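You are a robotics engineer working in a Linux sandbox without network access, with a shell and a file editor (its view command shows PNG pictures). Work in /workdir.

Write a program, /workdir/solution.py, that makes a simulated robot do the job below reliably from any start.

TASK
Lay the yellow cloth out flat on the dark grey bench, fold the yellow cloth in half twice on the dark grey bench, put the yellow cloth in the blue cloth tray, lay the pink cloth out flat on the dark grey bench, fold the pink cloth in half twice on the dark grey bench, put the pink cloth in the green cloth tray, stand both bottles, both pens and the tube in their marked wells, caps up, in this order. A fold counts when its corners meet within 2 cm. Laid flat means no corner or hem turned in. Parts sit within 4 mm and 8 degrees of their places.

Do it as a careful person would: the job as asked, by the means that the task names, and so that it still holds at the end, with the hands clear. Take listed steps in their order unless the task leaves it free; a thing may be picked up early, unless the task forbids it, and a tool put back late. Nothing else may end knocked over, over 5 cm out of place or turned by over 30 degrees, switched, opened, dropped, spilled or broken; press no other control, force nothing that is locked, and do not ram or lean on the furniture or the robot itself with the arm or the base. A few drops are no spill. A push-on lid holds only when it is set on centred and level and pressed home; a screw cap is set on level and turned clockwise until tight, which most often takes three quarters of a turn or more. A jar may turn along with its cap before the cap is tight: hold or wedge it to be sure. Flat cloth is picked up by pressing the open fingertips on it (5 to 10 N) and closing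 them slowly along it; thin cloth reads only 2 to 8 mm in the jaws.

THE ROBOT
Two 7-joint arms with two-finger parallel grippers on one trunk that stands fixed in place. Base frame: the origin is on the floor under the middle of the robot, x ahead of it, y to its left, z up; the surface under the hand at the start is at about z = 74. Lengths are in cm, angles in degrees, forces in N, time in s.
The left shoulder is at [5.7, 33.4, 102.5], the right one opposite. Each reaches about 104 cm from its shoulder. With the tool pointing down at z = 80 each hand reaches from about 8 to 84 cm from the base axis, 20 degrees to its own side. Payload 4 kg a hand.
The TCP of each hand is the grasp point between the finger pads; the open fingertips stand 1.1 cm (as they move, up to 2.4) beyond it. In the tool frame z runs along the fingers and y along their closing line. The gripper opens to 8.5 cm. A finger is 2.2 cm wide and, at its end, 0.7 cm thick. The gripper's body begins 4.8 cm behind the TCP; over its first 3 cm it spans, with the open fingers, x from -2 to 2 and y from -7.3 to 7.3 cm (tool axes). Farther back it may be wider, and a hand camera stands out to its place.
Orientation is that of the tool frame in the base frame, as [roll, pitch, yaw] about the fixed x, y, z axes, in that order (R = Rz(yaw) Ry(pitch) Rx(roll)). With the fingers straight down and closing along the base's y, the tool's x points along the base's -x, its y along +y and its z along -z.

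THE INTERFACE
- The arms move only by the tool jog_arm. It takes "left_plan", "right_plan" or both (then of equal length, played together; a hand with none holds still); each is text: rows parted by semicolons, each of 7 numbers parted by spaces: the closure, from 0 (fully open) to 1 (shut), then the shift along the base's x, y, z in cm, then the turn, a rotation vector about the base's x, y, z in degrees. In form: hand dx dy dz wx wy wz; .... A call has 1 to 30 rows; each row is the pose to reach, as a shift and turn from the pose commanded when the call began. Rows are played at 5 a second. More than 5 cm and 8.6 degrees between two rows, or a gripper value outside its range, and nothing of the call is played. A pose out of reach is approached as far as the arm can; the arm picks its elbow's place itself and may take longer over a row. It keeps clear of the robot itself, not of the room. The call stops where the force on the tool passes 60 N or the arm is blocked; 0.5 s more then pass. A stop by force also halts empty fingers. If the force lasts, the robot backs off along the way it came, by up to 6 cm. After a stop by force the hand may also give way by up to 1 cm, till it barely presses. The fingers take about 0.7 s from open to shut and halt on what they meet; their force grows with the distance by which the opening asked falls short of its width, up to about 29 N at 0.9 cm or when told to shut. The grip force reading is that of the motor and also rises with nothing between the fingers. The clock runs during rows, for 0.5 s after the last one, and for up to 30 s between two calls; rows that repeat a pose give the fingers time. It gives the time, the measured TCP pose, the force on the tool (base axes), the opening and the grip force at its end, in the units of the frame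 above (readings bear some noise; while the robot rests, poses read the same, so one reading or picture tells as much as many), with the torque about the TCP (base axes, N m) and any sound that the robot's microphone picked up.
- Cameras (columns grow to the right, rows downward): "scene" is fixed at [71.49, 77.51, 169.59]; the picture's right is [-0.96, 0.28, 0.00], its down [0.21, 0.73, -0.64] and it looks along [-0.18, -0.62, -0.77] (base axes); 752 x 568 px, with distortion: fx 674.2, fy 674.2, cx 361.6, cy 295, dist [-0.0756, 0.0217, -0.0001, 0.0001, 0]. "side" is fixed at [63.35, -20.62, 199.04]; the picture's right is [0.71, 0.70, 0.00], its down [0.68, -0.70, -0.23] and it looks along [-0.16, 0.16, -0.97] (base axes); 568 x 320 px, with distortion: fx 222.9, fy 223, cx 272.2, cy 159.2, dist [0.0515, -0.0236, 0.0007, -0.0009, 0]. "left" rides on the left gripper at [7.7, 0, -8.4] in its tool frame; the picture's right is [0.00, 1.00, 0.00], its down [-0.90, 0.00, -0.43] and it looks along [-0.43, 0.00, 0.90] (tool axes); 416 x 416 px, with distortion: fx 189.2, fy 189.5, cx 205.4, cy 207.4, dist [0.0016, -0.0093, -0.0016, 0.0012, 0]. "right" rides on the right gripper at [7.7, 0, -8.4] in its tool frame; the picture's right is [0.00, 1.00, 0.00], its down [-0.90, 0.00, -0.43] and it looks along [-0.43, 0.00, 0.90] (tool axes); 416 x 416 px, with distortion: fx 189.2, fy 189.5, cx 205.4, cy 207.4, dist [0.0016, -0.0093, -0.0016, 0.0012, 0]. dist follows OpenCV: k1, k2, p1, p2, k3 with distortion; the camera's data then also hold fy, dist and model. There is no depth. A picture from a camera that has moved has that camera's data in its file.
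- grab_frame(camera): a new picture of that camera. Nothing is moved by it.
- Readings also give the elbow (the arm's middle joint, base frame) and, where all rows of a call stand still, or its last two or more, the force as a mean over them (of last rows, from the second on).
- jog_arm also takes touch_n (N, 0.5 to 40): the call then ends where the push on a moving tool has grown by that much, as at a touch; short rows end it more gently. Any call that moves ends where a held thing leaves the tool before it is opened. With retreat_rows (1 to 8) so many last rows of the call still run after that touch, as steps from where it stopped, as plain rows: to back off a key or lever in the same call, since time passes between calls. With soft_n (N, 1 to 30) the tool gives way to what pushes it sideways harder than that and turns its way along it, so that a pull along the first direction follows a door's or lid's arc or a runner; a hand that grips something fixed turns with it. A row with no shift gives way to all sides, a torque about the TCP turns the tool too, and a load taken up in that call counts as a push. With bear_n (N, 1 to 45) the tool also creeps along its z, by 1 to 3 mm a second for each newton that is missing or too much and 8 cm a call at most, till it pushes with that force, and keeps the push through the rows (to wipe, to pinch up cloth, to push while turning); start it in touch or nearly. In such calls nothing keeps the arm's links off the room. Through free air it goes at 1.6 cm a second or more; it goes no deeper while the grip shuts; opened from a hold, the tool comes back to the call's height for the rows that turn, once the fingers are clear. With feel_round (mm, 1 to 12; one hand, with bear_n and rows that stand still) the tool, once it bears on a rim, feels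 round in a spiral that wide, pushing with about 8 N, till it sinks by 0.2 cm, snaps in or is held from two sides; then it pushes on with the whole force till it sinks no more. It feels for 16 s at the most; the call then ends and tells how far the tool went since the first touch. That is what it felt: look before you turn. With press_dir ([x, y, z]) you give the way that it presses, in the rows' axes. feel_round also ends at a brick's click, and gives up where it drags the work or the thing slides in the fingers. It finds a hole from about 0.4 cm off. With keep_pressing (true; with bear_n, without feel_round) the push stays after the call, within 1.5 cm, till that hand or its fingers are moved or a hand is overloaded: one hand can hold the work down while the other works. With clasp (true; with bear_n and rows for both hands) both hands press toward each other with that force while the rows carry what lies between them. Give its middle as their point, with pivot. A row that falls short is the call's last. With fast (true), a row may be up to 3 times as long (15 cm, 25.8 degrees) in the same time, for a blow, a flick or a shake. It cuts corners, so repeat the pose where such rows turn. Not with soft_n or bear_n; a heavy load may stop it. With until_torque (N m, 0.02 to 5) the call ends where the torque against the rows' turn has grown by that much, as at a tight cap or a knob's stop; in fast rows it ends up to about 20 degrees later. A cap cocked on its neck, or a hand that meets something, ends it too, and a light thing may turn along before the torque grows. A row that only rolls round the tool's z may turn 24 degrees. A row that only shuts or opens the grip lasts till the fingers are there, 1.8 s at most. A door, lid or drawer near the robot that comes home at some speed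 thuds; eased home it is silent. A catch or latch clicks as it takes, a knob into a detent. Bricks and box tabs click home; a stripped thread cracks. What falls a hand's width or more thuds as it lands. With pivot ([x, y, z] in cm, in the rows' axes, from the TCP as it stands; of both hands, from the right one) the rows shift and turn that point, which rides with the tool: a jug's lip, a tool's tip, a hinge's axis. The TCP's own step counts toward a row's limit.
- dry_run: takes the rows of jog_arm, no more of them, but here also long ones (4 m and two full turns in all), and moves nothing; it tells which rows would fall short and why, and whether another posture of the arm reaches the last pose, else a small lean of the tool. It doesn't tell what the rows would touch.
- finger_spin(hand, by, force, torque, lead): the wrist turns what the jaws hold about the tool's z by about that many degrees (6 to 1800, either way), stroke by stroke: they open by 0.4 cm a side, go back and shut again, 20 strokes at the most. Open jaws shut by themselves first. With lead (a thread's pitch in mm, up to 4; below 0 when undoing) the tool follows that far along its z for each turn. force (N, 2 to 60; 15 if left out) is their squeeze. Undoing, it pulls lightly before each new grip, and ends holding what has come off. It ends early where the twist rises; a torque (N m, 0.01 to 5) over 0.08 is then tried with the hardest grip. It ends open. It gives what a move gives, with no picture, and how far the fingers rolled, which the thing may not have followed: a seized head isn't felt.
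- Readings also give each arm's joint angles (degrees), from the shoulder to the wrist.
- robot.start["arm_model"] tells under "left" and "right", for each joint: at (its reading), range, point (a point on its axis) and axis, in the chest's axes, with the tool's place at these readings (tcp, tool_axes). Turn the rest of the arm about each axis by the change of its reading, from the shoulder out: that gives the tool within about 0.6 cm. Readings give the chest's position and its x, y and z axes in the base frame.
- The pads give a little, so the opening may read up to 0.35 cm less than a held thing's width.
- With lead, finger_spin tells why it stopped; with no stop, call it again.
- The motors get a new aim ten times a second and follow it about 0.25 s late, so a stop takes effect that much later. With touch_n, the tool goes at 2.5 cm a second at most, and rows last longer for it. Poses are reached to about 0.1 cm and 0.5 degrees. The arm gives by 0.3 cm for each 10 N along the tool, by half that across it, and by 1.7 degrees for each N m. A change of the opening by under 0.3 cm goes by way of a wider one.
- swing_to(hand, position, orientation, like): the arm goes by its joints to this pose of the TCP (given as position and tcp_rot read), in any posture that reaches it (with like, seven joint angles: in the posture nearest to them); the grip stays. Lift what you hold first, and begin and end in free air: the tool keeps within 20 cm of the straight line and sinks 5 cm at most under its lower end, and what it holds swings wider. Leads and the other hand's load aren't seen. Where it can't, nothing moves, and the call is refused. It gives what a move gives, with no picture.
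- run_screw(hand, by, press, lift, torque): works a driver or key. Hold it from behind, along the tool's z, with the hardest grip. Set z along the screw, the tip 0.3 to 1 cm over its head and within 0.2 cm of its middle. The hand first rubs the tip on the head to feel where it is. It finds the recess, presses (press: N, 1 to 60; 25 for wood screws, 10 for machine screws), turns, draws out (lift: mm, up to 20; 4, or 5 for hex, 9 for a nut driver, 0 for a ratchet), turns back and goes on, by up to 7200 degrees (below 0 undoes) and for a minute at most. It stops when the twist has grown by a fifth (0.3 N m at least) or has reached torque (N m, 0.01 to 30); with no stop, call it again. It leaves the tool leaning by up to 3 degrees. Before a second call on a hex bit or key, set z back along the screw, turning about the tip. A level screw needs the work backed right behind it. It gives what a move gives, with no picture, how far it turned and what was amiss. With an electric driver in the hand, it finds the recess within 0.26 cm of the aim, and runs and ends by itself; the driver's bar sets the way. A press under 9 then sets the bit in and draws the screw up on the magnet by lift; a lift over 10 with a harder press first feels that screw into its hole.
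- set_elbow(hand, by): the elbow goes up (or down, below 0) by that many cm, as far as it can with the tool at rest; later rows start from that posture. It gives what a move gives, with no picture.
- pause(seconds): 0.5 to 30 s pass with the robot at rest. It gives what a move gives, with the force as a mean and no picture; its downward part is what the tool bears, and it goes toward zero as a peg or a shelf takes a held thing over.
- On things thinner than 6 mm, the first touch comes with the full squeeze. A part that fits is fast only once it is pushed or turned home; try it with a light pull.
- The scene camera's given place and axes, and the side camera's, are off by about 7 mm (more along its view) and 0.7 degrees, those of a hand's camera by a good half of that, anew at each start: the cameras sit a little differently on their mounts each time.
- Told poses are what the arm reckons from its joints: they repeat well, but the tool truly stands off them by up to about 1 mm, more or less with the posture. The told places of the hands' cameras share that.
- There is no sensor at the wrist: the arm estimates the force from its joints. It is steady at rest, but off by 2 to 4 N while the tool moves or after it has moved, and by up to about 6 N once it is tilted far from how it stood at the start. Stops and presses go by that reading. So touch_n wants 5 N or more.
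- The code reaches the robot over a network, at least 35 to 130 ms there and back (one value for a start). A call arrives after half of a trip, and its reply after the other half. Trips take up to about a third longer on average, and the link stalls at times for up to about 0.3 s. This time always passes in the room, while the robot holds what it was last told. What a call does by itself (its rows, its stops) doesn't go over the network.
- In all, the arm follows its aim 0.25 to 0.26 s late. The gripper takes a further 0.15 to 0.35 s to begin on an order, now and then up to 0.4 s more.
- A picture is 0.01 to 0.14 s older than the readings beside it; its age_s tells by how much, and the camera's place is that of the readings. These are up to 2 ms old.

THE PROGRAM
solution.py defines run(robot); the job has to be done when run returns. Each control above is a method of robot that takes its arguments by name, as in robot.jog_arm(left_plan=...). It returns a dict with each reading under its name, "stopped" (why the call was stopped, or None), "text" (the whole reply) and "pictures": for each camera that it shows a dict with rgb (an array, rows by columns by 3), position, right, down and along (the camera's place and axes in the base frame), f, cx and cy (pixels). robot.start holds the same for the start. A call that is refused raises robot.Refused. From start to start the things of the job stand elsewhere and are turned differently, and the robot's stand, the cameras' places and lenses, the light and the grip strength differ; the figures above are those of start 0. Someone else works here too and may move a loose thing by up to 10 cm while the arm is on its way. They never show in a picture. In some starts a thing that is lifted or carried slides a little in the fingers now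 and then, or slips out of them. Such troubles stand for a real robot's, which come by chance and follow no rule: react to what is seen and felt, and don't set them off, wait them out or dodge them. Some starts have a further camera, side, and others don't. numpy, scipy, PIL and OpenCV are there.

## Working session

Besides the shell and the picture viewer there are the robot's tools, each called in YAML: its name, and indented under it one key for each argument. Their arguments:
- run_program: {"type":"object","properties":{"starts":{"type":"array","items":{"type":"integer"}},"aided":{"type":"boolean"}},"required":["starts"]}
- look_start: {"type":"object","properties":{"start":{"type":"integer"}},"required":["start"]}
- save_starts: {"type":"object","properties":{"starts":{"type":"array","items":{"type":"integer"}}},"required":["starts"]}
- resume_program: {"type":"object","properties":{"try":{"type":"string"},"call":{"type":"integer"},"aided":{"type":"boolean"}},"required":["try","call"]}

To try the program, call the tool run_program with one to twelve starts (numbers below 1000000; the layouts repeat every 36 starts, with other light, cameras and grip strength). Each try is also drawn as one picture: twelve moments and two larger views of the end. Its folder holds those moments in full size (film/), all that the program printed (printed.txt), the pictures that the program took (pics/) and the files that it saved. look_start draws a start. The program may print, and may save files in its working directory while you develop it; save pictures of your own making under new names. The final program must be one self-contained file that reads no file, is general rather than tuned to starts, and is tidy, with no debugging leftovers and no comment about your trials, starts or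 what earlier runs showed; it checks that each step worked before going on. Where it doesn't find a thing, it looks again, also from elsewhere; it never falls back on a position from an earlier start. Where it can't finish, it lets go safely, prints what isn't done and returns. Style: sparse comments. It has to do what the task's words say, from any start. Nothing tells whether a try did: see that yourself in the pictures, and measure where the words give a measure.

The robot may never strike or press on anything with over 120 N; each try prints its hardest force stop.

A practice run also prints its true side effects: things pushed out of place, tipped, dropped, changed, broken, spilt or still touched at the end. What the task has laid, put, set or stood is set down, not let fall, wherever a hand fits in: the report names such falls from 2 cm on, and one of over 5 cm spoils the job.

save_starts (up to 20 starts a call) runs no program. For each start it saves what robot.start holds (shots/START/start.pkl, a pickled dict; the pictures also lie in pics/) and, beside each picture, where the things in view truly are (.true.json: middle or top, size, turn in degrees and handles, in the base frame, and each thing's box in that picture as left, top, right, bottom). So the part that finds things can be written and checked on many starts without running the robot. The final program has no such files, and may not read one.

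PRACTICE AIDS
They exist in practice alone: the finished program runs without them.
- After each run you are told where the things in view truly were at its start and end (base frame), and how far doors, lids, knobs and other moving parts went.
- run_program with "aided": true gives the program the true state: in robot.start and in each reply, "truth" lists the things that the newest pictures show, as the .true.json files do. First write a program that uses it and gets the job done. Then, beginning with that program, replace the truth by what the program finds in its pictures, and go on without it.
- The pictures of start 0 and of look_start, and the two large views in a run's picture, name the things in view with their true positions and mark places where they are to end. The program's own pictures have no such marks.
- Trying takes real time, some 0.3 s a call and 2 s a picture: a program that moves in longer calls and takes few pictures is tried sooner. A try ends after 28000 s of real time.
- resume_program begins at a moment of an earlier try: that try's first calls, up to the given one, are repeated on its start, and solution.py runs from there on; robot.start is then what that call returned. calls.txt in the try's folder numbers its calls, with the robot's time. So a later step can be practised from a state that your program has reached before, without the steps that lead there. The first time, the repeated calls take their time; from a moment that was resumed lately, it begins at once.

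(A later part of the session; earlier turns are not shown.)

```bash
cd /workdir && sed -n 330,650p src/40_cloth.py
```

```text
                return
        rig.play({h: [rig.pose(h).but(grip=q.grip)] * 2 for h, q in plan.items()})
        self.pinch(plan)

    def take(self, patch, plan, spots, doubled=False):
        """Grips the spots; tells whether each hand got hold of cloth."""
        rig = self.rig
        flat = {h: q for h, q in plan.items() if spots[h].flat}
        if flat:
            self.pinch(flat, doubled)
            missed = {h: q.but(grip=min(q.grip, closure(NARROW + 0.7))) for h, q in flat.items() if not self.holds(h)}
            if missed and not doubled:
                rig.move({h: [rig.pose(h).shifted([0, 0, 2.5]), q.shifted([0, 0, 3])] for h, q in missed.items()}, hold=2)
                self.pinch(missed)
        if len(flat) < len(plan) and all(self.holds(h) for h in flat):
            self.pluck({h: q for h, q in plan.items() if h not in flat}, (3.0, 1.9, 0.9)[patch.area > 290:])
        return all(self.holds(h) for h in plan)

    def carry(self, ways, step=3.0, **options):
        """Moves hands that hold the cloth; tells whether they all still do."""
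        stopped = self.rig.move({h: [reaching(h, q) for q in way] for h, way in ways.items()}, step=step, **options)
        return not stopped and all(self.holds(h) for h in ways)

    def rise(self, hands):
        poses = {h: self.rig.pose(h) for h in hands}
        self.rig.withdraw({h: reaching(h, q.but(p=at(q.p, max(HIGH, q.p[2])))) for h, q in poses.items()}, step=4)

    def let_go(self, hands):
        """Lays down what the hands hold, along a slope toward the middle of the free space; opens them and rises."""
        rig = self.rig
        held = [rig.pose(h).p for h in hands if self.holds(h)]
        if held and held[0][2] > BENCH + 8:
            drop = held[0][2] - BENCH - 6.5
            slope = [np.sign(self.centre[0] - held[0][0]) * min(drop, 24), 0, -drop]
            rig.move({h: reaching(h, rig.pose(h).shifted(slope)) for h in hands}, step=3)
        rig.play({h: [rig.pose(h).but(grip=closure(3))] * 3 for h in hands})
        self.rise(hands)

    def free_hands(self):
        holding = [h for h in HANDS if self.holds(h)]
        if holding:
            self.let_go(holding)
        self.rise(HANDS)

    def unsnag(self, hand):
        """Lays down a cloth that hangs on a finger, and holds it there with the other hand while this one is drawn off."""
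        rig, other, side = self.rig, OTHER[hand], np.array([0, SIDE[hand]])
        log("UNSNAG", hand)  #D
        down = {h: reaching(h, by_tip(pose(np.zeros(3), 180 * SIDE[h], (0, -16 * SIDE[h]), float(h == other)), self.centre + d * side, 1.5))
                for h, d in ((hand, 12), (other, -3))}
        rig.travel({other: resting(other), hand: reaching(hand, down[hand].shifted(at(-20 * side, 27)))})
        rig.move({hand: down[hand]}, step=3)
        self.hover({other: down[other]})
        rig.move({other: down[other]}, step=3)
        self.press([other], keep_pressing=True)
        rig.withdraw({hand: reaching(hand, down[hand].shifted(at(4 * side, 28)))})
        self.rise([other])
        self.folds = 0

    def spread(self, way, span):
        """Sets the fingertips down and opens them along the cloth, which draws the pinched ridge flat."""
        def opened(q, width):
            return q.but(p=q.p + at(width / 2 * way, tip_length(width) - tip_length(0) - 0.25), grip=closure(width))

        self.press(HANDS)
        widths = [*np.linspace(0, span, 9)[1:], span, span]
        self.rig.play({h: [opened(self.rig.pose(h), width) for width in widths] for h in HANDS})

    def draw(self, way):
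        """Takes the open hands on to the hem and draws the cloth along by it, which pulls out the last pleat."""
        rig = self.rig
        steps = [(0, 2.5, closure(PINCH)), (1.2, 3.5, closure(1.5)), (2.4, 3.5, 1.0), (2.4, 1.3, 1.0)]
        rig.withdraw({h: [rig.pose(h).shifted(at(d * way, z)).but(grip=grip) for d, z, grip in steps] for h in HANDS}, step=1)
        self.slide(HANDS, 7 * way)

    def slide(self, hands, shift):
        """Presses the shut fingertips on the cloth, moves it along the bench and leaves it."""
        rig = self.rig
        self.press(hands)
        rig.move({h: rig.pose(h).shifted(at(shift, 0)) for h in hands}, step=1, **PRESS)
        rig.withdraw({h: reaching(h, rig.pose(h).but(p=at(rig.pose(h).p, BENCH + 9), grip=0.85)) for h in hands}, step=4)

    def release(self, hands, way, lean):
        """Opens the upper fingers off a fold that has been laid down, and draws the lower ones out from under it."""
        rig = self.rig
        angle = math.radians(max(lean, 28))
        off, back = at(-way * math.cos(angle), math.sin(angle)), at(way * math.sin(angle), math.cos(angle))
        rig.play({h: [rig.pose(h).shifted(w * (0.35 * off + 0.1 * UP)).but(grip=closure(w)) for w in (1, 2, 3, 3)] for h in hands})
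        clear = {h: rig.pose(h).shifted(4 * back) for h in hands}
        rig.withdraw({h: [reaching(h, q), reaching(h, q.but(p=q.p + 5 * UP, lean=q.lean + lean * way))] for h, q in clear.items()}, step=2)

    def trail(self, hand, patch, places, start, end):
        """Lifts the cloth by one hand, at the first of the places that suits, and lays it down from start to end."""
        spots = [self.fold_spot(patch, xy) for xy in places]
        choices = [(cost + 0.4 * rank, q, spot) for rank, spot in enumerate(spots) for cost, q in self.grip_options(hand, spot)[:1]]
        if not choices:
            raise Trouble(f"the {patch.colour} cloth is out of reach")
        _, q, spot = min(choices, key=lambda choice: choice[0])
        self.rig.travel({OTHER[hand]: resting(OTHER[hand])})
        self.hover({hand: q})
        self.led, self.best, self.folds = np.zeros(2), 0, 0
        if self.take(patch, {hand: q}, {hand: spot}):
            q = self.rig.pose(hand)
            way = [q.but(p=at(q.p, BENCH + 14))]
            way += [q.but(p=at(xy, BENCH + z), lean=(0, 0)) for xy, z in ((q.p, 34), (start, 34), (end, 6.5))]
            self.carry({hand: way}, step=3.5)
        self.let_go([hand])

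    def inner_places(self, patch):
        inner = MAP_CORNER + CELL * np.argwhere(patch.depth > 0.75 * patch.depth.max())
        return [inner.mean(0), *self.random.choice(inner, 5)]

    def hang(self, bulk, start, goal):
        """Peels the cloth off the bench and takes both hands to start, their line turned to the goal."""
        poses = {h: self.rig.pose(h) for h in HANDS}
        turn = wrap(goal - bearing(line_of(poses)))
        middle = (poses["left"].p + poses["right"].p)[:2] / 2
        peeled = at(middle + 0.8 * bulk, BENCH + 14)
        stages = [turned(poses, 0, peeled)]
        for part in np.linspace(0, 1, 2 + int(abs(turn) / 25))[1:]:
            stages.append(turned(poses, part * turn, at(peeled + part * (start - peeled), peeled[2] + part ** 0.5 * (start[2] - peeled[2]))))
        return stages[-1] if self.carry({h: [stage[h] for stage in stages] for h in HANDS}, step=3.5) else None

    def lay(self, patch, spots, flip):
        """Hangs the cloth between both hands, draws it taut and lays it down along x; flipped, its other face comes up."""
        rig = self.rig
        line = line_of({h: rig.pose(h) for h in HANDS})
        bulk = float((patch.middle - rig.pose("left").p[:2]) @ across(unit(line)))
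        way = np.array([1.0 if (bulk > 0) != flip else -1.0, 0.0])
        by_hem = all(spot.flat for spot in spots.values())
        whole_hem = by_hem and norm(line) > CLOTH - 6
        centre = self.centre - [4 * (by_hem and way[0] < 0), 0]
        # The lower edge meets the bench at a low angle, so that it trails and is not turned under.
        path = [(-25, 29.5), (-25, 26), (-25, 26), (-17, 23.3), (-1, 6), (2, 6)] if by_hem else [(-21, 32), (5, 6.5), (11, 6.5)]
        path += [(7, 5)] * (flip and by_hem)
        poses = self.hang(bulk * across(unit(line)), at(centre + path[0][0] * way, BENCH + path[0][1]), 90)
        self.led = way * (6 if flip or not by_hem else 1 if whole_hem else 3)
        if not poses:
            return
        room = max((CLOTH - 2 if whole_hem else 34) - norm(line), 1)
        rig.move({h: rig.pose(h).shifted([0, SIDE[h] * room / 2, 0]) for h in HANDS}, step=0.5, touch_n=5)
        half = min(norm(line_of({h: rig.pose(h) for h in HANDS})) / 2 - 0.25, 15.5)
        log("LAY whole", whole_hem, "way", way[0], "span", norm(line), "taut", 2 * half + 0.5, "flip", flip)  #D
        ways = {h: [poses[h].but(p=at(centre + d * way + [0, SIDE[h] * half], BENCH + z)) for d, z in path] for h in HANDS}
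        with_care = by_hem and not flip and all(abs(heading(poses[h].yaw)[1]) > 0.9 for h in HANDS)
        for h in HANDS if with_care else ():
            ways[h][-1] = ways[h][-1].but(lean=(0, 0 if half > 10.5 else poses[h].lean[1]))
            ways[h].append(ways[h][-1].shifted(at(-2.5 * way, -3.0)))
        if self.carry(ways, step=4.3 if by_hem else 3.5) and with_care:
            self.spread(way, PINCH)
            self.draw(way)

    def spy(self, what):  #D
        self.rig.call("grab_frame", camera="scene")  #D
        t = self.rig.thing(self.colour + " cloth")  #D
        log("SPY", what, t and t["top_z"], t and t["own_corners"])  #D

    def unmoved(self, patch, views):
        """Whether the views show the cloth where it was; a doubt that a second overview has cleared is not raised again."""
        shade, seen = blend(views, [v.shade(patch.colour) for v in views], patch.level)
        near = seen & (cv2.dilate(patch.mask, np.ones((41, 41))) > 0)
        wrong = cv2.erode((near & ((shade > 0) != (patch.mask > 0))).astype(np.uint8), np.ones((7, 7)))
        log("UNMOVED", wrong.sum() * CELL ** 2)  #D
        if wrong.sum() * CELL ** 2 < 6 or norm(patch.middle - self.doubted) < 0.4:
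            return True
        self.doubted = patch.middle
        return False

    def to_middle(self, patch, view, spot):
        """The shift along its closing line that takes the spot halfway between the hems; a pleat is at the end that led."""
        closing, steps = spot.closings[0], np.arange(-15.5, 15.5, 0.05)
        strip = [[at(spot.xy + d * closing + aside * across(closing), patch.level - 0.1) for aside in (-0.4, 0, 0.4)] for d in steps]
        shade, seen = view.read(view.shade(patch.colour), np.array(strip))
        inside = steps[shade.mean(1) > 0]
        if not seen.all() or len(inside) < 2 or abs(np.ptp(inside) - CLOTH) > 1.5:
            return np.zeros(2)
        pleat = max(0, CLOTH - np.ptp(inside)) * unit(self.led) @ closing
        log("MIDDLE", view.hand, inside[0], inside[-1], "pleat", float(pleat))  #D
        return (inside[0] + inside[-1] + pleat) / 2 * closing

    # ---- steps

    def smooth(self, patch, flip=False):
        """Lays the cloth down anew by the best two spots; when that has long brought no gain, it is shaken up."""
        self.best, self.stale = max(self.best, patch.area), 0 if patch.area > self.best + 25 else self.stale + 1
        self.folds, stuck = 0, self.stale > 4
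        if patch.area < 560:
            self.led = 6 * unit(self.led)
        plan, spots = self.choose(patch) if patch.area > 600 or not stuck else (None, None)
        log("ROUND", "stale", self.stale, plan and [(np.round(spots[h].xy, 1).tolist(), spots[h].flat) for h in HANDS])  #D
        if not plan:
            return self.fetch(patch)
        self.hover(plan)
        if self.take(patch, plan, spots):
            self.lay(patch, spots, flip or stuck)
        if flip or stuck:
            self.best = 0
        if any(self.rig.grip[h] > 0.9 for h in HANDS):
            self.let_go(HANDS)

    def fetch(self, patch):
        """Draws the cloth through the middle of the free space by one end, which also undoes its folds."""
        hand = "left" if patch.middle[1] > max(0, self.centre[1] - 8) else "right"
        ring = MAP_CORNER + CELL * outline(patch.depth > min(2.5, 0.7 * patch.depth.max()))
        ends = [ring[np.argmax(ring @ heading(angle))] for angle in self.random.permutation([45, 135, 225, 315])]
        self.trail(hand, patch, ends + self.inner_places(patch), self.centre + [16, -6 * SIDE[hand]], self.centre + [-8, 6 * SIDE[hand]])

    def turn_out(self, ear):
        """Clamps a tip that curls up, bends it the other way and lays it down; False if no tip stood up to be clamped."""
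        rig, out = self.rig, ear.out
        hinge = ear.corner - max(EAR, ear.size - 0.3) * out
        first = "left" if ear.corner[1] > self.centre[1] else "right"

        def tip(yaw, s, height, lean=0, width=0.0):
            return by_tip(pose(np.zeros(3), yaw, -lean * out, closure(width)), hinge + (s + width / 2) * out, height)

        choices = [(hand, yaw, bent, back) for back in (50, 35, 20) for bent in ((-11, 8, 55), (-13, 6.5, 35))
                   for hand in (first, OTHER[first]) for yaw in sorted(yaws_for(hand, out), key=lambda yaw: abs(abs(yaw) - 146))]
        for hand, yaw, bent, back in choices:
            way = [tip(yaw, *step) for step in [(-1.5, 3.5), (-8, 8, 25), bent, bent, (-6, 7, 0.8 * back), (-1, 3.5, 0.9 * back), (0.6, 1.2, back)]]
            if all(in_reach(hand, q) and gap(q.spheres(), self.obstacles) > 0.3 for q in way) and rig.can_follow(hand, way):
                break
        else:
            return False
        log("EAR", ear.corner, ear.size, hand, yaw, bent, back)  #D
        rig.travel({OTHER[hand]: resting(OTHER[hand]).shifted([0, 8 * SIDE[OTHER[hand]], 0])})
        self.hover({hand: tip(yaw, -3, 6, width=3.5)})
        rig.move({hand: [tip(yaw, -3, height, width=3.5) for height in (3, 0.35, 0.35)]}, step=3)
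        rig.move({hand: tip(yaw, 0.1, 0.35, width=3.5)}, step=0.7, hold=1)
        rig.play({hand: [tip(yaw, 0.1, 0.35, width=width) for width in (2.8, 2.1, 1.4, 0.8, 0.4)]})
        self.shut([hand], 1)
        caught = self.holds(hand)
        log("CAUGHT", caught, rig.width(hand))  #D
        if caught:
            rig.move({hand: way}, step=2)
        here = rig.pose(hand).but(grip=closure(1.5))
        rig.play({hand: [here.shifted([0, 0, 0.6])] * 3})
        rig.withdraw({hand: [here.shifted(at(1.5 * out, 2.1)), here.shifted(at(1.5 * out, 8))]}, step=2)
        return caught

    def fold(self, patch, first, goal_x):
        """Lifts the cloth along a middle line and lays the two hanging halves down together."""
        rig = self.rig
        lines = [(patch.middles[k], patch.middles[k + 2]) for k in (0, 1)]
        a, b = min(lines, key=lambda line: abs(unit(line[1] - line[0])[0]) if first else norm(line[1] - line[0]))
        along = unit(b - a)
        if first:
            places, span, goal = (a + FROM_SIDE * along, b - FROM_SIDE * along), NARROW, 90
        else:
            inward = along * np.sign(along @ self.crease)
            places, span, goal = [(a + b) / 2 + d * inward for d in (-4.4, 5.2)], DOUBLED, 180
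        ends = [Spot(xy, [across(along)], True, span) for xy in places]
        choices = [(*self.pair_plan(spots, goal), spots) for spots in (dict(zip(HANDS, ends)), dict(zip(HANDS, ends[::-1])))]
        _, plan, spots = min(choices, key=lambda choice: choice[0])
        log("FOLD", first, "variant", 1, plan and [(np.round(q.p, 1).tolist(), round(q.yaw), np.round(q.lean).tolist()) for q in plan.values()])  #D
        if not plan:
            return self.fetch(patch)
        self.hover(plan)
        views = {h: rig.look(h) for h in HANDS}
        if not self.unmoved(patch, list(views.values())):
            return
        shifts = {h: self.to_middle(patch, views[h], spots[h]) for h in HANDS}
        shifts = shifts if first else dict.fromkeys(HANDS, sum(shifts.values()) / 2)
        gripped = self.take(patch, {h: q.shifted(at(shifts[h], 0)) for h, q in plan.items()}, spots, doubled=not first)
        self.led = np.zeros(2)
        if not gripped or not (first or min(map(rig.width, HANDS)) > BOTH_LAYERS):
            log("UNDO", rig.width("left"), rig.width("right"))  #D
            self.spread(np.zeros(2), span)
            return self.rise(HANDS)
        self.folds = 1 if first else 2
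        poses = self.hang(np.zeros(2), at((a + b) / 2, BENCH + 17), goal)
        if poses:
            ways, way, lean = self.runway(poses, first, goal_x)
            self.crease = way
            steady = self.carry({h: ways[h][:1] for h in HANDS}, step=2.5, hold=3)
            self.spy("hanging")  #D
            if steady and self.carry(ways, step=2.5):
                return self.release(HANDS, way, lean)
        self.let_go(HANDS)

    def put_in(self, patch, tray):
        """Clamps the last fold with one finger under it and draws the cloth over the rim; False if it must be laid out anew."""
        rig, hand = self.rig, "right"
        k = int(np.argmin(patch.middles[:, 1]))
        nose, out = patch.middles[k], unit(patch.middles[k] - patch.middles[k - 2])
        way = min((unit(edge) for edge in tray - np.roll(tray, 1, 0)), key=lambda edge: edge[1])
        lacking = max(self.rim_beside(nose[0]) + 11.3, tray[:, 1].max() + 3) - nose[1]
        log("NOSE", nose, out, "lacking", float(lacking))  #D
        if lacking > 11:
            return False
        rig.travel({"left": resting("left")})
        if lacking > 0:
            q = reaching(hand, by_tip(pose(np.zeros(3), -180, grip=1.0), patch.middles[k - 2] + 3 * out, 1.6))
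            self.hover({hand: q})
            rig.move({hand: q})
            self.slide([hand], np.array([0, lacking + 1.5]))
            return True

        def at_nose(s, height, width):
            return reaching(hand, slanted(nose + s * out, height, out, 54, width))

        self.hover({hand: at_nose(1.2, 0.15, 3.2)})
        if not self.unmoved(patch, [rig.look(hand)]):
            return True
        rig.move({hand: at_nose(1.2, 0.15, 3.2)}, step=2.5, hold=1)
        rig.move({hand: at_nose(-0.7, 0.15, 3.2)}, step=0.5, hold=1)
        rig.play({hand: [at_nose(*step) for step in ((-0.7, 0.2, 2.4), (-0.8, 0.3, 1.7), (-1.0, 0.3, 1.2), (-1.2, 0.3, 0.8), (-1.3, 0.3, 0.6))]})
        if rig.width(hand) > 0.95:
            self.release([hand], out, 54)
            return False
        self.shut([hand], 1)
        path = [(-13, 4.2, 54), (-7, 4.2, 54), (0, 3.0, 45), (4.5, 1.3, 40), (6.2, 1.3, 40)]
        ways = [at_nose(1, 3.0, 0.6)] + [slanted(tray.mean(0) + d * way, height, way, lean, 0.6) for d, height, lean in path]
        if self.holds(hand) and self.carry({hand: [q.but(grip=1.0) for q in ways]}, step=1.5):
            self.release([hand], way, 40)
        else:
            self.let_go([hand])
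        return True
```

```bash
cd /workdir && cat src/80_job.py src/50_find.py
```

```text
# ---------------------------------------------------------------- the job

TRAYS = {"yellow": "blue", "pink": "green"}
ROUNDS = 60
ROUNDS = 30  #D


def survey(rig):
    """Pictures of the whole bench from both hands."""
    views = []
    for x, y, yaw, lean in ((42, 14, 60, 0), (57, 22, 160, 20), (44, 36, 235, 0)):
        rig.travel({h: reaching(h, pose([x, y * SIDE[h], BENCH + 32], yaw * SIDE[h], (lean, 0))) for h in HANDS})
        views += [rig.look(h) for h in HANDS]
    return views


def free_place(item, others, edge, box):
    """The nearest place for the thing's foot beyond the edge and clear of the others, within a box known to be bench."""
    best = math.inf, None
    for xy in itertools.product(*(np.arange(low + 2, high - 2, 1.5) for low, high in zip(*box))):
        moved = item._replace(foot=item.foot + at(xy - item.middle[:2], 0))
        spheres = moved.spheres()
        if spheres[:, 1].min() > edge + 1 and spheres[:, 1].max() < box[1][1]:
            cost = 0.1 * norm(moved.foot - item.foot) + max(0, 5 - gap(spheres, others)) ** 2 + 0.2 * max(0, 34 - xy[0], xy[0] - 66)
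            best = min(best, (cost, moved.foot), key=lambda place: place[0])
    return best[1]


class Job:
    def __init__(self, rig):
        self.rig = rig
        self.kit, self.cloths = Kit(rig), Cloths(rig)
        self.trays, self.heaps = {}, {}
        self.to_fold, self.surveys = list(TRAYS), 0

    def prepare(self):
        rig = self.rig
        views = [View(rig.robot.start["pictures"][h], h, rig.mount[h]) for h in HANDS if h in rig.robot.start["pictures"]]
        views += survey(rig)
        for h in HANDS:
            own = [v for v in views if v.hand == h]
            rig.mount[h], rig.grey[h] = calibrate(own), np.median([v.grey for v in own], axis=0)
        pickle.dump([(v.hand, v.picture) for v in views], open("views.pkl", "wb"))  #D
        self.arrange(views)

    def arrange(self, views):
        """Finds everything and frees a part of the bench beside the trays."""
        cloths = self.cloths
        self.surveys += 1
        for colour in TRAYS.values():
            tray = find_tray(views, colour)
            self.trays[colour] = self.look_at_tray(colour, np.array([52.0, -34.0]))[0] if tray is None else tray
        rims = np.concatenate(list(self.trays.values()))
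        cloths.near_edge = cloths.near_edge or rims[:, 0].min() - 3.5
        cloths.centre = np.array([max(46, cloths.near_edge + 21), rims[:, 1].max() + 17.5])
        log("zone", cloths.centre, cloths.near_edge)  #D
        self.heaps = {colour: find_patch(views, colour, BENCH + 1) or cloths.observe(colour, level=BENCH + 1) for colour in self.to_fold}
        self.kit.locate_all(views)
        self.clear_kit()
        self.note_obstacles()
        for colour in self.to_fold[1:]:
            self.park(colour)
            self.note_obstacles(self.heaps[colour])

    def look_at_tray(self, colour, around):
        for shift in [(0, 0), (10, 0), (-10, 0), (0, -12), (20, -8), (-18, 8)]:
            self.rig.travel({"right": overlooking("right", around + shift - [4, 0], 27, -180)})
            view = self.rig.look("right")
            tray = find_tray([view], colour)
            if tray is not None:
                return tray, view
        raise Trouble(f"the {colour} tray was not found")

    def note_obstacles(self, parked=None):
        """The kit, the trays' rims, the row of boxes beyond the trays and a cloth that waits its turn."""
        rims = np.concatenate([np.linspace(tray, np.roll(tray, 1, 0), 14).reshape(-1, 2) for tray in self.trays.values()])
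        boxes = [(x, self.trays["green"][:, 1].max() - 1, BENCH + 3, 3) for x in self.cloths.near_edge + np.arange(59, 75, 3)]
        cloth = [(*xy, BENCH + 1.5, 1) for xy in parked.rim[::8]] if parked else []
        self.cloths.rims = rims
        self.cloths.obstacles = np.concatenate([self.kit.obstacles(), [(*xy, BENCH + 1.7, 0.8) for xy in rims], boxes + cloth])

    def clear_kit(self):
        """Moves the bottles and pens that are in the cloths' way farther left."""
        kit = self.kit
        cloth = np.array([(*xy, BENCH + 2, 0.5) for heap in self.heaps.values() for xy in heap.rim[::6]])
        known = np.concatenate([kit.obstacles()[:, :2], cloth[:, :2], *self.trays.values()])
        for kind in sorted(KIT, key=lambda kind: not kit.items[kind].standing):
            item = kit.items[kind]
            edge = self.cloths.centre[1] + 21.5
            if item.spheres()[:, 1].min() < edge:
                foot = free_place(item, np.concatenate([kit.obstacles(but=kind), cloth]), edge, (known.min(0), known.max(0)))
                log("ASIDE", kind.name, item.foot, foot)  #D
                if foot is not None:
                    kit.move_aside(kind, foot)

    def park(self, colour):
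        """Takes a cloth to the far side of the bench, out of the other's way."""
        cloths, centre = self.cloths, self.cloths.centre
        room = min([8, *(y - centre[1] - 9 for x, y in self.heaps[self.to_fold[0]].rim if x > centre[0] + 22)])
        around = self.heaps[colour].middle
        for attempt in range(6):
            self.heaps[colour] = patch = cloths.observe(colour, around, BENCH + 1)
            log("PARK", patch.rim[:, 0].min() - centre[0])  #D
            if patch.rim[:, 0].min() > centre[0] + 23.5 - max(0, attempt - 1):
                return
            around = centre + [33, -4]
            places = cloths.inner_places(patch)
            cloths.trail("left" if centre[1] > -4 else "right", patch, places, centre + [33, max(room, -4)], centre + [33, -8])
        raise Trouble(f"the {colour} cloth could not be moved aside")

    def see(self, colour, around, level):
        """The cloth's outline; if something has been moved into the free space, that is cleared first."""
        patch = self.cloths.observe(colour, around, level)
        if self.surveys < 4 and self.cloths.crowded(patch):
            self.arrange(survey(self.rig))
            patch = self.cloths.observe(colour, patch.middle, level)
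        return patch

    def stow(self, patch):
        """Puts the folded cloth in its tray; tells whether it lies there, still folded."""
        colour = TRAYS[patch.colour]
        self.trays[colour] = self.look_at_tray(colour, self.trays[colour].mean(0))[0]
        self.note_obstacles()
        if not self.cloths.put_in(patch, self.trays[colour]):
            self.cloths.fetch(patch)
            return False
        self.trays[colour], view = self.look_at_tray(colour, self.trays[colour].mean(0))
        seen = find_patch([view], patch.colour, BENCH + 1.2)
        if seen: self.cloths.report(seen, patch.colour)  #D
        if not seen:
            return False
        margin = min(cv2.pointPolygonTest(self.trays[colour].astype(np.float32), tuple(xy), True) for xy in seen.rim)
        log("STOWED", self.trays[colour].mean(0), seen.middle, "margin", margin)  #D
        return margin > 0.2 and seen.spans(HALF, HALF, 1.6, 1.2, 2.0)

    def flatten_or_fold(self, patch, tries):
        """The next move for a cloth that is not folded: a corner is turned out, it is laid anew or, if flat, folded."""
        cloths = self.cloths
        ease = 0.05 * np.clip(tries["nearly flat"] - 2, 0, 6)
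        flat = patch.spans(CLOTH, CLOTH, 1.0 + ease, 0.7 + ease, 3.3)
        nearly = patch.spans(CLOTH, CLOTH, 1.5, 1.2, 3.3) or patch.spans(CLOTH, CLOTH, 1.0, 2.7, 4.2)
        tries["nearly flat"] += nearly
        ear = (flat or nearly and patch.partings[1] > 0.95) and cloths.find_ear(patch)
        if ear:
            tries["corners"] += 1
            if tries["corners"] % 3 == 0:
                cloths.smooth(patch, flip=ear.size > 1.1)
            elif not cloths.turn_out(ear):
                cloths.smooth(patch, flip=True)
        elif flat:
            tries["corners"] = tries["second folds"] = 0
            cloths.fold(patch, True, 46)
        else:
            cloths.smooth(patch)

    def put_away(self, colour):
        """Flat, folded twice and in its tray; begins anew where a step leaves the cloth untidy."""
        cloths, around, tries = self.cloths, self.heaps[colour].middle, Counter()
        cloths.led, cloths.best, cloths.folds = np.zeros(2), 0, 0
        for _ in range(ROUNDS):
            patch, around = self.see(colour, around, BENCH + (0.2, 0.4, 0.8)[cloths.folds]), None
            try:
                if not cloths.folds:
                    self.flatten_or_fold(patch, tries)
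                elif cloths.folds == 2 and patch.spans(HALF, HALF, 1.0, 0.6, 1.1) and patch.unevenness < 0.11:
                    if self.stow(patch):
                        return self.to_fold.remove(colour)
                    around = patch.middle
                elif cloths.folds == 1 and patch.spans(CLOTH, HALF, 1.2, 0.9, 2.0) and patch.unevenness < (0.13, 0.06, 0)[tries["second folds"]]:
                    tries["second folds"] += 1
                    cloths.fold(patch, False, self.trays[TRAYS[colour]][:, 0].mean())
                else:
                    tries["nearly flat"] = 0
                    cloths.fetch(patch)
            except (Trouble, self.rig.robot.Refused) as trouble:
                print(f"Trying again: {trouble}.")
                cloths.free_hands()
        raise Trouble(f"the {colour} cloth would not lie flat and fold neatly into its tray")

    def stand(self, kind):
        self.rig.travel({"right": resting("right")})
        self.kit.stand(kind)

    def clear_hands(self):
        if self.kit.taken:
            self.kit.set_down(*self.kit.taken)
        self.cloths.free_hands()
        self.rig.travel({h: resting(h) for h in HANDS})


def run(robot):
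    job = Job(Rig(robot))
    steps = [("freeing the bench", job.prepare)]
    steps += [(f"the {colour} cloth", partial(job.put_away, colour)) for colour in TRAYS]
    steps += [(f"the {kind.name}", partial(job.stand, kind)) for kind in KIT]
    try:
        while steps:
            steps[0][1]()
            log("DONE", steps[0][0])  #D
            steps.pop(0)
    except TimeUp: return print("TIME UP", [name for name, _ in steps][:1])  #D
    except (Trouble, robot.Refused) as trouble:
        print(f"Stopped: {trouble}. Not done: {', '.join(name for name, _ in steps)}.")
    try:
        job.clear_hands()
    except (Trouble, robot.Refused) as trouble:
        print(f"The hands could not be cleared: {trouble}.")


# ---------------------------------------------------------------- finding the trays and the kit

BLOCK_HALF, BLOCK_TOP, WELL_FLOOR = np.array([8.5, 5.5]), BENCH + 3, BENCH + 0.5
Part = namedtuple("Part", "colour radius low high")
Kind = namedtuple("Kind", "name body cap well")
# Wells are given along the block's long and short side; each has a label in its thing's colour.
KIT = [
    Kind("alcohol bottle", Part("white", 1.8, 0, 7.0), Part("blue", 0.85, 7.0, 9.4), (-5.4, 2.55)),
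    Kind("cleaner bottle", Part("red", 1.55, 0, 7.7), Part("white", 1.1, 7.7, 9.5), (0.25, 2.55)),
    Kind("flux pen", Part("orange", 0.8, 0, 10.0), Part("black", 0.8, 10.0, 12.5), (-2.65, -2.6)),
    Kind("oil pen", Part("blue", 0.8, 0, 10.0), Part("black", 0.8, 10.0, 12.5), (3.1, -2.6)),
    Kind("swab tube", Part("green", 1.3, 0, 7.2), Part("white", 1.3, 7.2, 8.2), (5.7, 2.55)),
]
PLAY = 0.12
LIKELY = 0.3


def find_tray(views, colour):
    """Corners of the tray's rim."""
    shade = blend(views, [v.shade(colour) for v in views], BENCH + 2.5)[0]
    for mask in itertools.islice(blobs(shade > 0), 4):
        box = cv2.minAreaRect((MAP_CORNER + CELL * outline(mask)).astype(np.float32))
        if 18 < min(box[1]) and max(box[1]) < 22.5:
            return cv2.boxPoints(box).astype(float)
    return None


class Block(namedtuple("Block", "x y yaw")):
    @property
    def middle(self):
        return np.array([self.x, self.y])

    def place(self, local):
        return self.middle + np.asarray(local) @ [heading(self.yaw), heading(self.yaw + 90)]

    def covers(self, xy):
        return bool((np.abs([heading(self.yaw), heading(self.yaw + 90)] @ (xy - self.middle)) < BLOCK_HALF).all())

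    def spheres(self):
        grid = np.stack(np.meshgrid(np.linspace(-7.2, 7.2, 11), np.linspace(-4.2, 4.2, 7)), -1).reshape(-1, 2)
        return np.array([(*xy, BLOCK_TOP - 1.4, 1.5) for xy in self.place(grid)])


def find_block(views, empty):
    """The block's rough place, from its white top, its coloured labels and its empty wells."""
    white, seen = blend(views, [v.shade("white") for v in views], BLOCK_TOP)
    white = cv2.resize((white * seen).astype(np.float32), None, fx=0.5, fy=0.5, interpolation=cv2.INTER_AREA)
    offsets = (np.moveaxis(np.indices((61, 61)), 0, -1) - 30) * 2 * CELL
    best = 0.4, None
    for yaw in range(0, 360, 4):
        local = offsets @ np.array([heading(yaw), heading(yaw + 90)]).T
        outside = (np.abs(local) - BLOCK_HALF).max(-1)
        pattern = np.where(outside < 0, 1.0, -1.0 * (outside < 1.2))
        for kind in KIT:
            pattern[np.linalg.norm(local - kind.well, axis=-1) < kind.body.radius] = -3 * (kind in empty)
            if kind.body.colour != "white":
                pattern[(np.abs(local - kind.well + [0, kind.body.radius + 0.8]) < [2.0, 0.45]).all(-1)] = -1.5
        fit = cv2.filter2D(white, -1, (pattern / np.abs(pattern).sum()).astype(np.float32), borderType=cv2.BORDER_CONSTANT)
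        if fit.max() > best[0]:
            best = fit.max(), Block(*MAP_CORNER + CELL * (2 * np.array(np.unravel_index(fit.argmax(), fit.shape)) + 0.5), yaw)
    log("block", best[1] and np.array(best[1]), float(best[0]))  #D
    return best[1]


def well_pixel(view, kind, near):
    """Where the picture shows the middle of an empty well's rim, if it is within 1 cm of near."""
    grid = (np.moveaxis(np.indices((141, 141)), 0, -1) - 70) * 0.05
    light, seen = view.read(np.log(view.hsv[..., 2] + 0.3), np.dstack([near + grid, np.full(grid.shape[:2], BLOCK_TOP)]))
    beyond = np.linalg.norm(grid[20:-20, 20:-20], axis=-1) - kind.body.radius - PLAY
    rim = beyond * np.exp(-(beyond / 0.2) ** 2)
    rim = np.where(rim > 0, rim / rim[rim > 0].sum(), -rim / rim[rim < 0].sum()).astype(np.float32)
    fit = cv2.matchTemplate(light, rim, cv2.TM_CCORR)
    if fit.max() < 0.22 or not seen[np.linalg.norm(grid, axis=-1) < kind.body.radius + 0.6].all():
        return None
    peak = np.maximum(fit - 0.85 * fit.max(), 0)
    return view.project(at(near + (peak[..., None] * grid[50:-50, 50:-50]).sum((0, 1)) / peak.sum(), BLOCK_TOP))


def fit_block(views, block, empty, mount, remount):
    """The block's exact place from the rims of its wells; with remount, the camera's offset is refined too."""
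    marks = [(view, kind, well_pixel(view, kind, block.place(kind.well))) for view in views for kind in empty]
    marks = [mark for mark in marks if mark[2] is not None]
    if len(marks) < max(1, len(views) * len(empty) * 0.6):
        return None, mount
    start = np.array([*block, *mount])

    def misses(guess):
        for view in views:
            view.remount(guess[3:])
        gaps = [view.on_level(pixel, BLOCK_TOP)[0] - Block(*guess[:3]).place(kind.well) for view, kind, pixel in marks]
        return np.concatenate([*gaps, (guess - start) * [0.002, 0.002, 0.01, *[0.06 if remount else 10] * 6]])

    best = least_squares(misses, start, loss="soft_l1", f_scale=0.06).x
    log("wells", len(marks), "block", best[:3], "mount", best[3:], "misses", np.round(misses(best)[:-9], 2))  #D
    return Block(*best[:3]), best[3:]


def beyond_hull(points, window):
    """How far each pixel of the window lies outside the points' convex hull."""
    hull = cv2.convexHull(points.reshape(-1, 2).astype(np.float32))[:, 0]
    normals = (np.roll(hull, -1, 0) - hull)[:, ::-1] * np.float32([1, -1])
    normals /= np.linalg.norm(normals, axis=1, keepdims=True) + 1e-6
    pixels = np.moveaxis(np.mgrid[window][::-1], 0, -1).astype(np.float32)
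    return (pixels @ normals.T - np.sum(hull * normals, 1)).max(-1)


class Item(namedtuple("Item", "kind foot axis")):
    @property
    def standing(self):
        return self.axis[2] > 0.7

    @property
    def middle(self):
        return self.foot + self.axis * self.kind.cap.high / 2

    def spheres(self):
        radius = self.kind.body.radius
        return np.array([(*(self.foot + h * self.axis), radius + 0.1) for h in np.linspace(radius, self.kind.cap.high - 0.7 * radius, 8)])

    def likeness(self, views):
        """How well the views show the body, the cap and a margin of another colour, each from -1 to 1."""
        parts = self.kind.body, self.kind.cap
        side = unit(np.cross(self.axis, [1, 0, 0] if self.standing else UP))
        ring = np.array([heading(a) for a in range(0, 360, 20)]) @ [side, np.cross(self.axis, side)]
        sunk = (BLOCK_TOP - WELL_FLOOR) * (self.standing and self.foot[2] > BENCH + 0.3)
        ends = [[self.foot + max(h, sunk) * self.axis + part.radius * ring for h in (part.low, part.high)] for part in parts]
        sums = np.zeros((3, 2))
        for view in views:
            distance = float((self.middle - view.place) @ view.axes[:, 2])
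            rims = view.project(ends)
            margin = 0.6 * view.focal[0] / max(distance, 1)
            low = np.maximum(np.floor(rims.min((0, 1, 2)) - margin - 1), 0).astype(int)
            high = np.minimum(np.ceil(rims.max((0, 1, 2)) + margin + 2), view.rgb.shape[1::-1]).astype(int)
            if distance < 7 or (high <= low).any():
                continue
            window = np.s_[low[1]:high[1], low[0]:high[0]]
            outside = [beyond_hull(rim, window) for rim in rims]
            covers = [np.clip(0.5 - d, 0, 1) for d in outside]
            front = int((view.place - self.foot) @ self.axis > parts[1].low)
            covers[1 - front] *= 1 - covers[front]
            covers.append(np.clip(0.5 + margin - np.minimum(*outside), 0, 1) * (1 - sum(covers)))
            fits = [view.shade(part.colour)[window] for part in parts]
            fits.append(-np.max([fit for fit, part in zip(fits, parts) if not (sunk and part.colour == "white")], axis=0))
            for k, part in enumerate(parts):
                if part.colour == "white" and self.standing:  # upright white is as grey as the bench
                    covers[k] *= np.clip(0.5 - beyond_hull(rims[k, 1], window), 0, 1)
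            sums += [((cover * fit)[view.clear[window]].sum(), cover[view.clear[window]].sum()) for cover, fit in zip(covers, fits)]
        return sums[:, 0] / (sums[:, 1] + 12)

    def refined(self, views):
        """The likeliest place nearby, and how likely it is."""
        def varied(change):
            if self.standing:
                return self._replace(foot=self.foot + at(change, 0))
            axis = at(heading(bearing(self.axis) + 10 * change[2]), 0)
            return self._replace(foot=self.middle + at(change, 0) - axis * self.kind.cap.high / 2, axis=axis)

        count = 2 if self.standing else 3
        simplex = np.vstack([np.full(count, -0.25), 0.6 * np.eye(count)])
        best = minimize(lambda change: -varied(change).likeness(views).sum(), np.zeros(count), method="Nelder-Mead",
                        options={"initial_simplex": simplex, "xatol": 0.01, "fatol": 1e-3, "maxfev": 90})
        item = varied(best.x)
        fits = item.likeness(views)
        return item, float(min(fits.mean(), fits.min() + 0.7))


def guesses(kind, view):
    """Places where the thing would stand or lie, if a spot of its colours in the view were it."""
    radius = kind.body.radius
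    for part in (kind.body, kind.cap):
        height = part.high if part.colour == "white" else (part.low + part.high) / 2
        mask = cv2.morphologyEx(((view.shade(part.colour) > 0) & view.clear).astype(np.uint8), cv2.MORPH_CLOSE, np.ones((3, 3)))
        for blob in itertools.islice(blobs(mask), 10 * (part.colour != "black")):
            pixels = np.argwhere(blob)[:, ::-1]
            if len(pixels) < 8 or view.rays(pixels)[:, 2].max() > -0.2:
                continue
            flat = view.on_level(pixels, BENCH + radius)
            spread, axes = np.linalg.eigh(np.cov(flat.T))
            if spread[0] < 4 and spread[1] < 40:
                yield Item(kind, at(view.on_level(pixels.mean(0), BENCH + height)[0], BENCH), UP)
                for turn in (0, 180) if part is kind.body else ():
                    along = heading(bearing(axes[:, 1]) + turn)
                    yield Item(kind, at(flat.mean(0) - part.high / 2 * along, BENCH + radius), at(along, 0))


def find_item(kind, views, block):
    """The thing as it stands or lies on the bench; None if the views don't show it."""
    found = [item for view in views for item in guesses(kind, view) if not (block and block.covers(item.middle[:2]))]
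    found.sort(key=lambda item: -item.likeness(views)[:2].sum())
    item, fit = max((item.refined(views) for item in found[:4]), key=lambda result: result[1], default=(None, 0))
    log("find", kind.name, item and np.round(item.middle, 2), item and np.round(item.axis, 2), fit, item and item.likeness(views))  #D
    return item if fit > LIKELY else None
```

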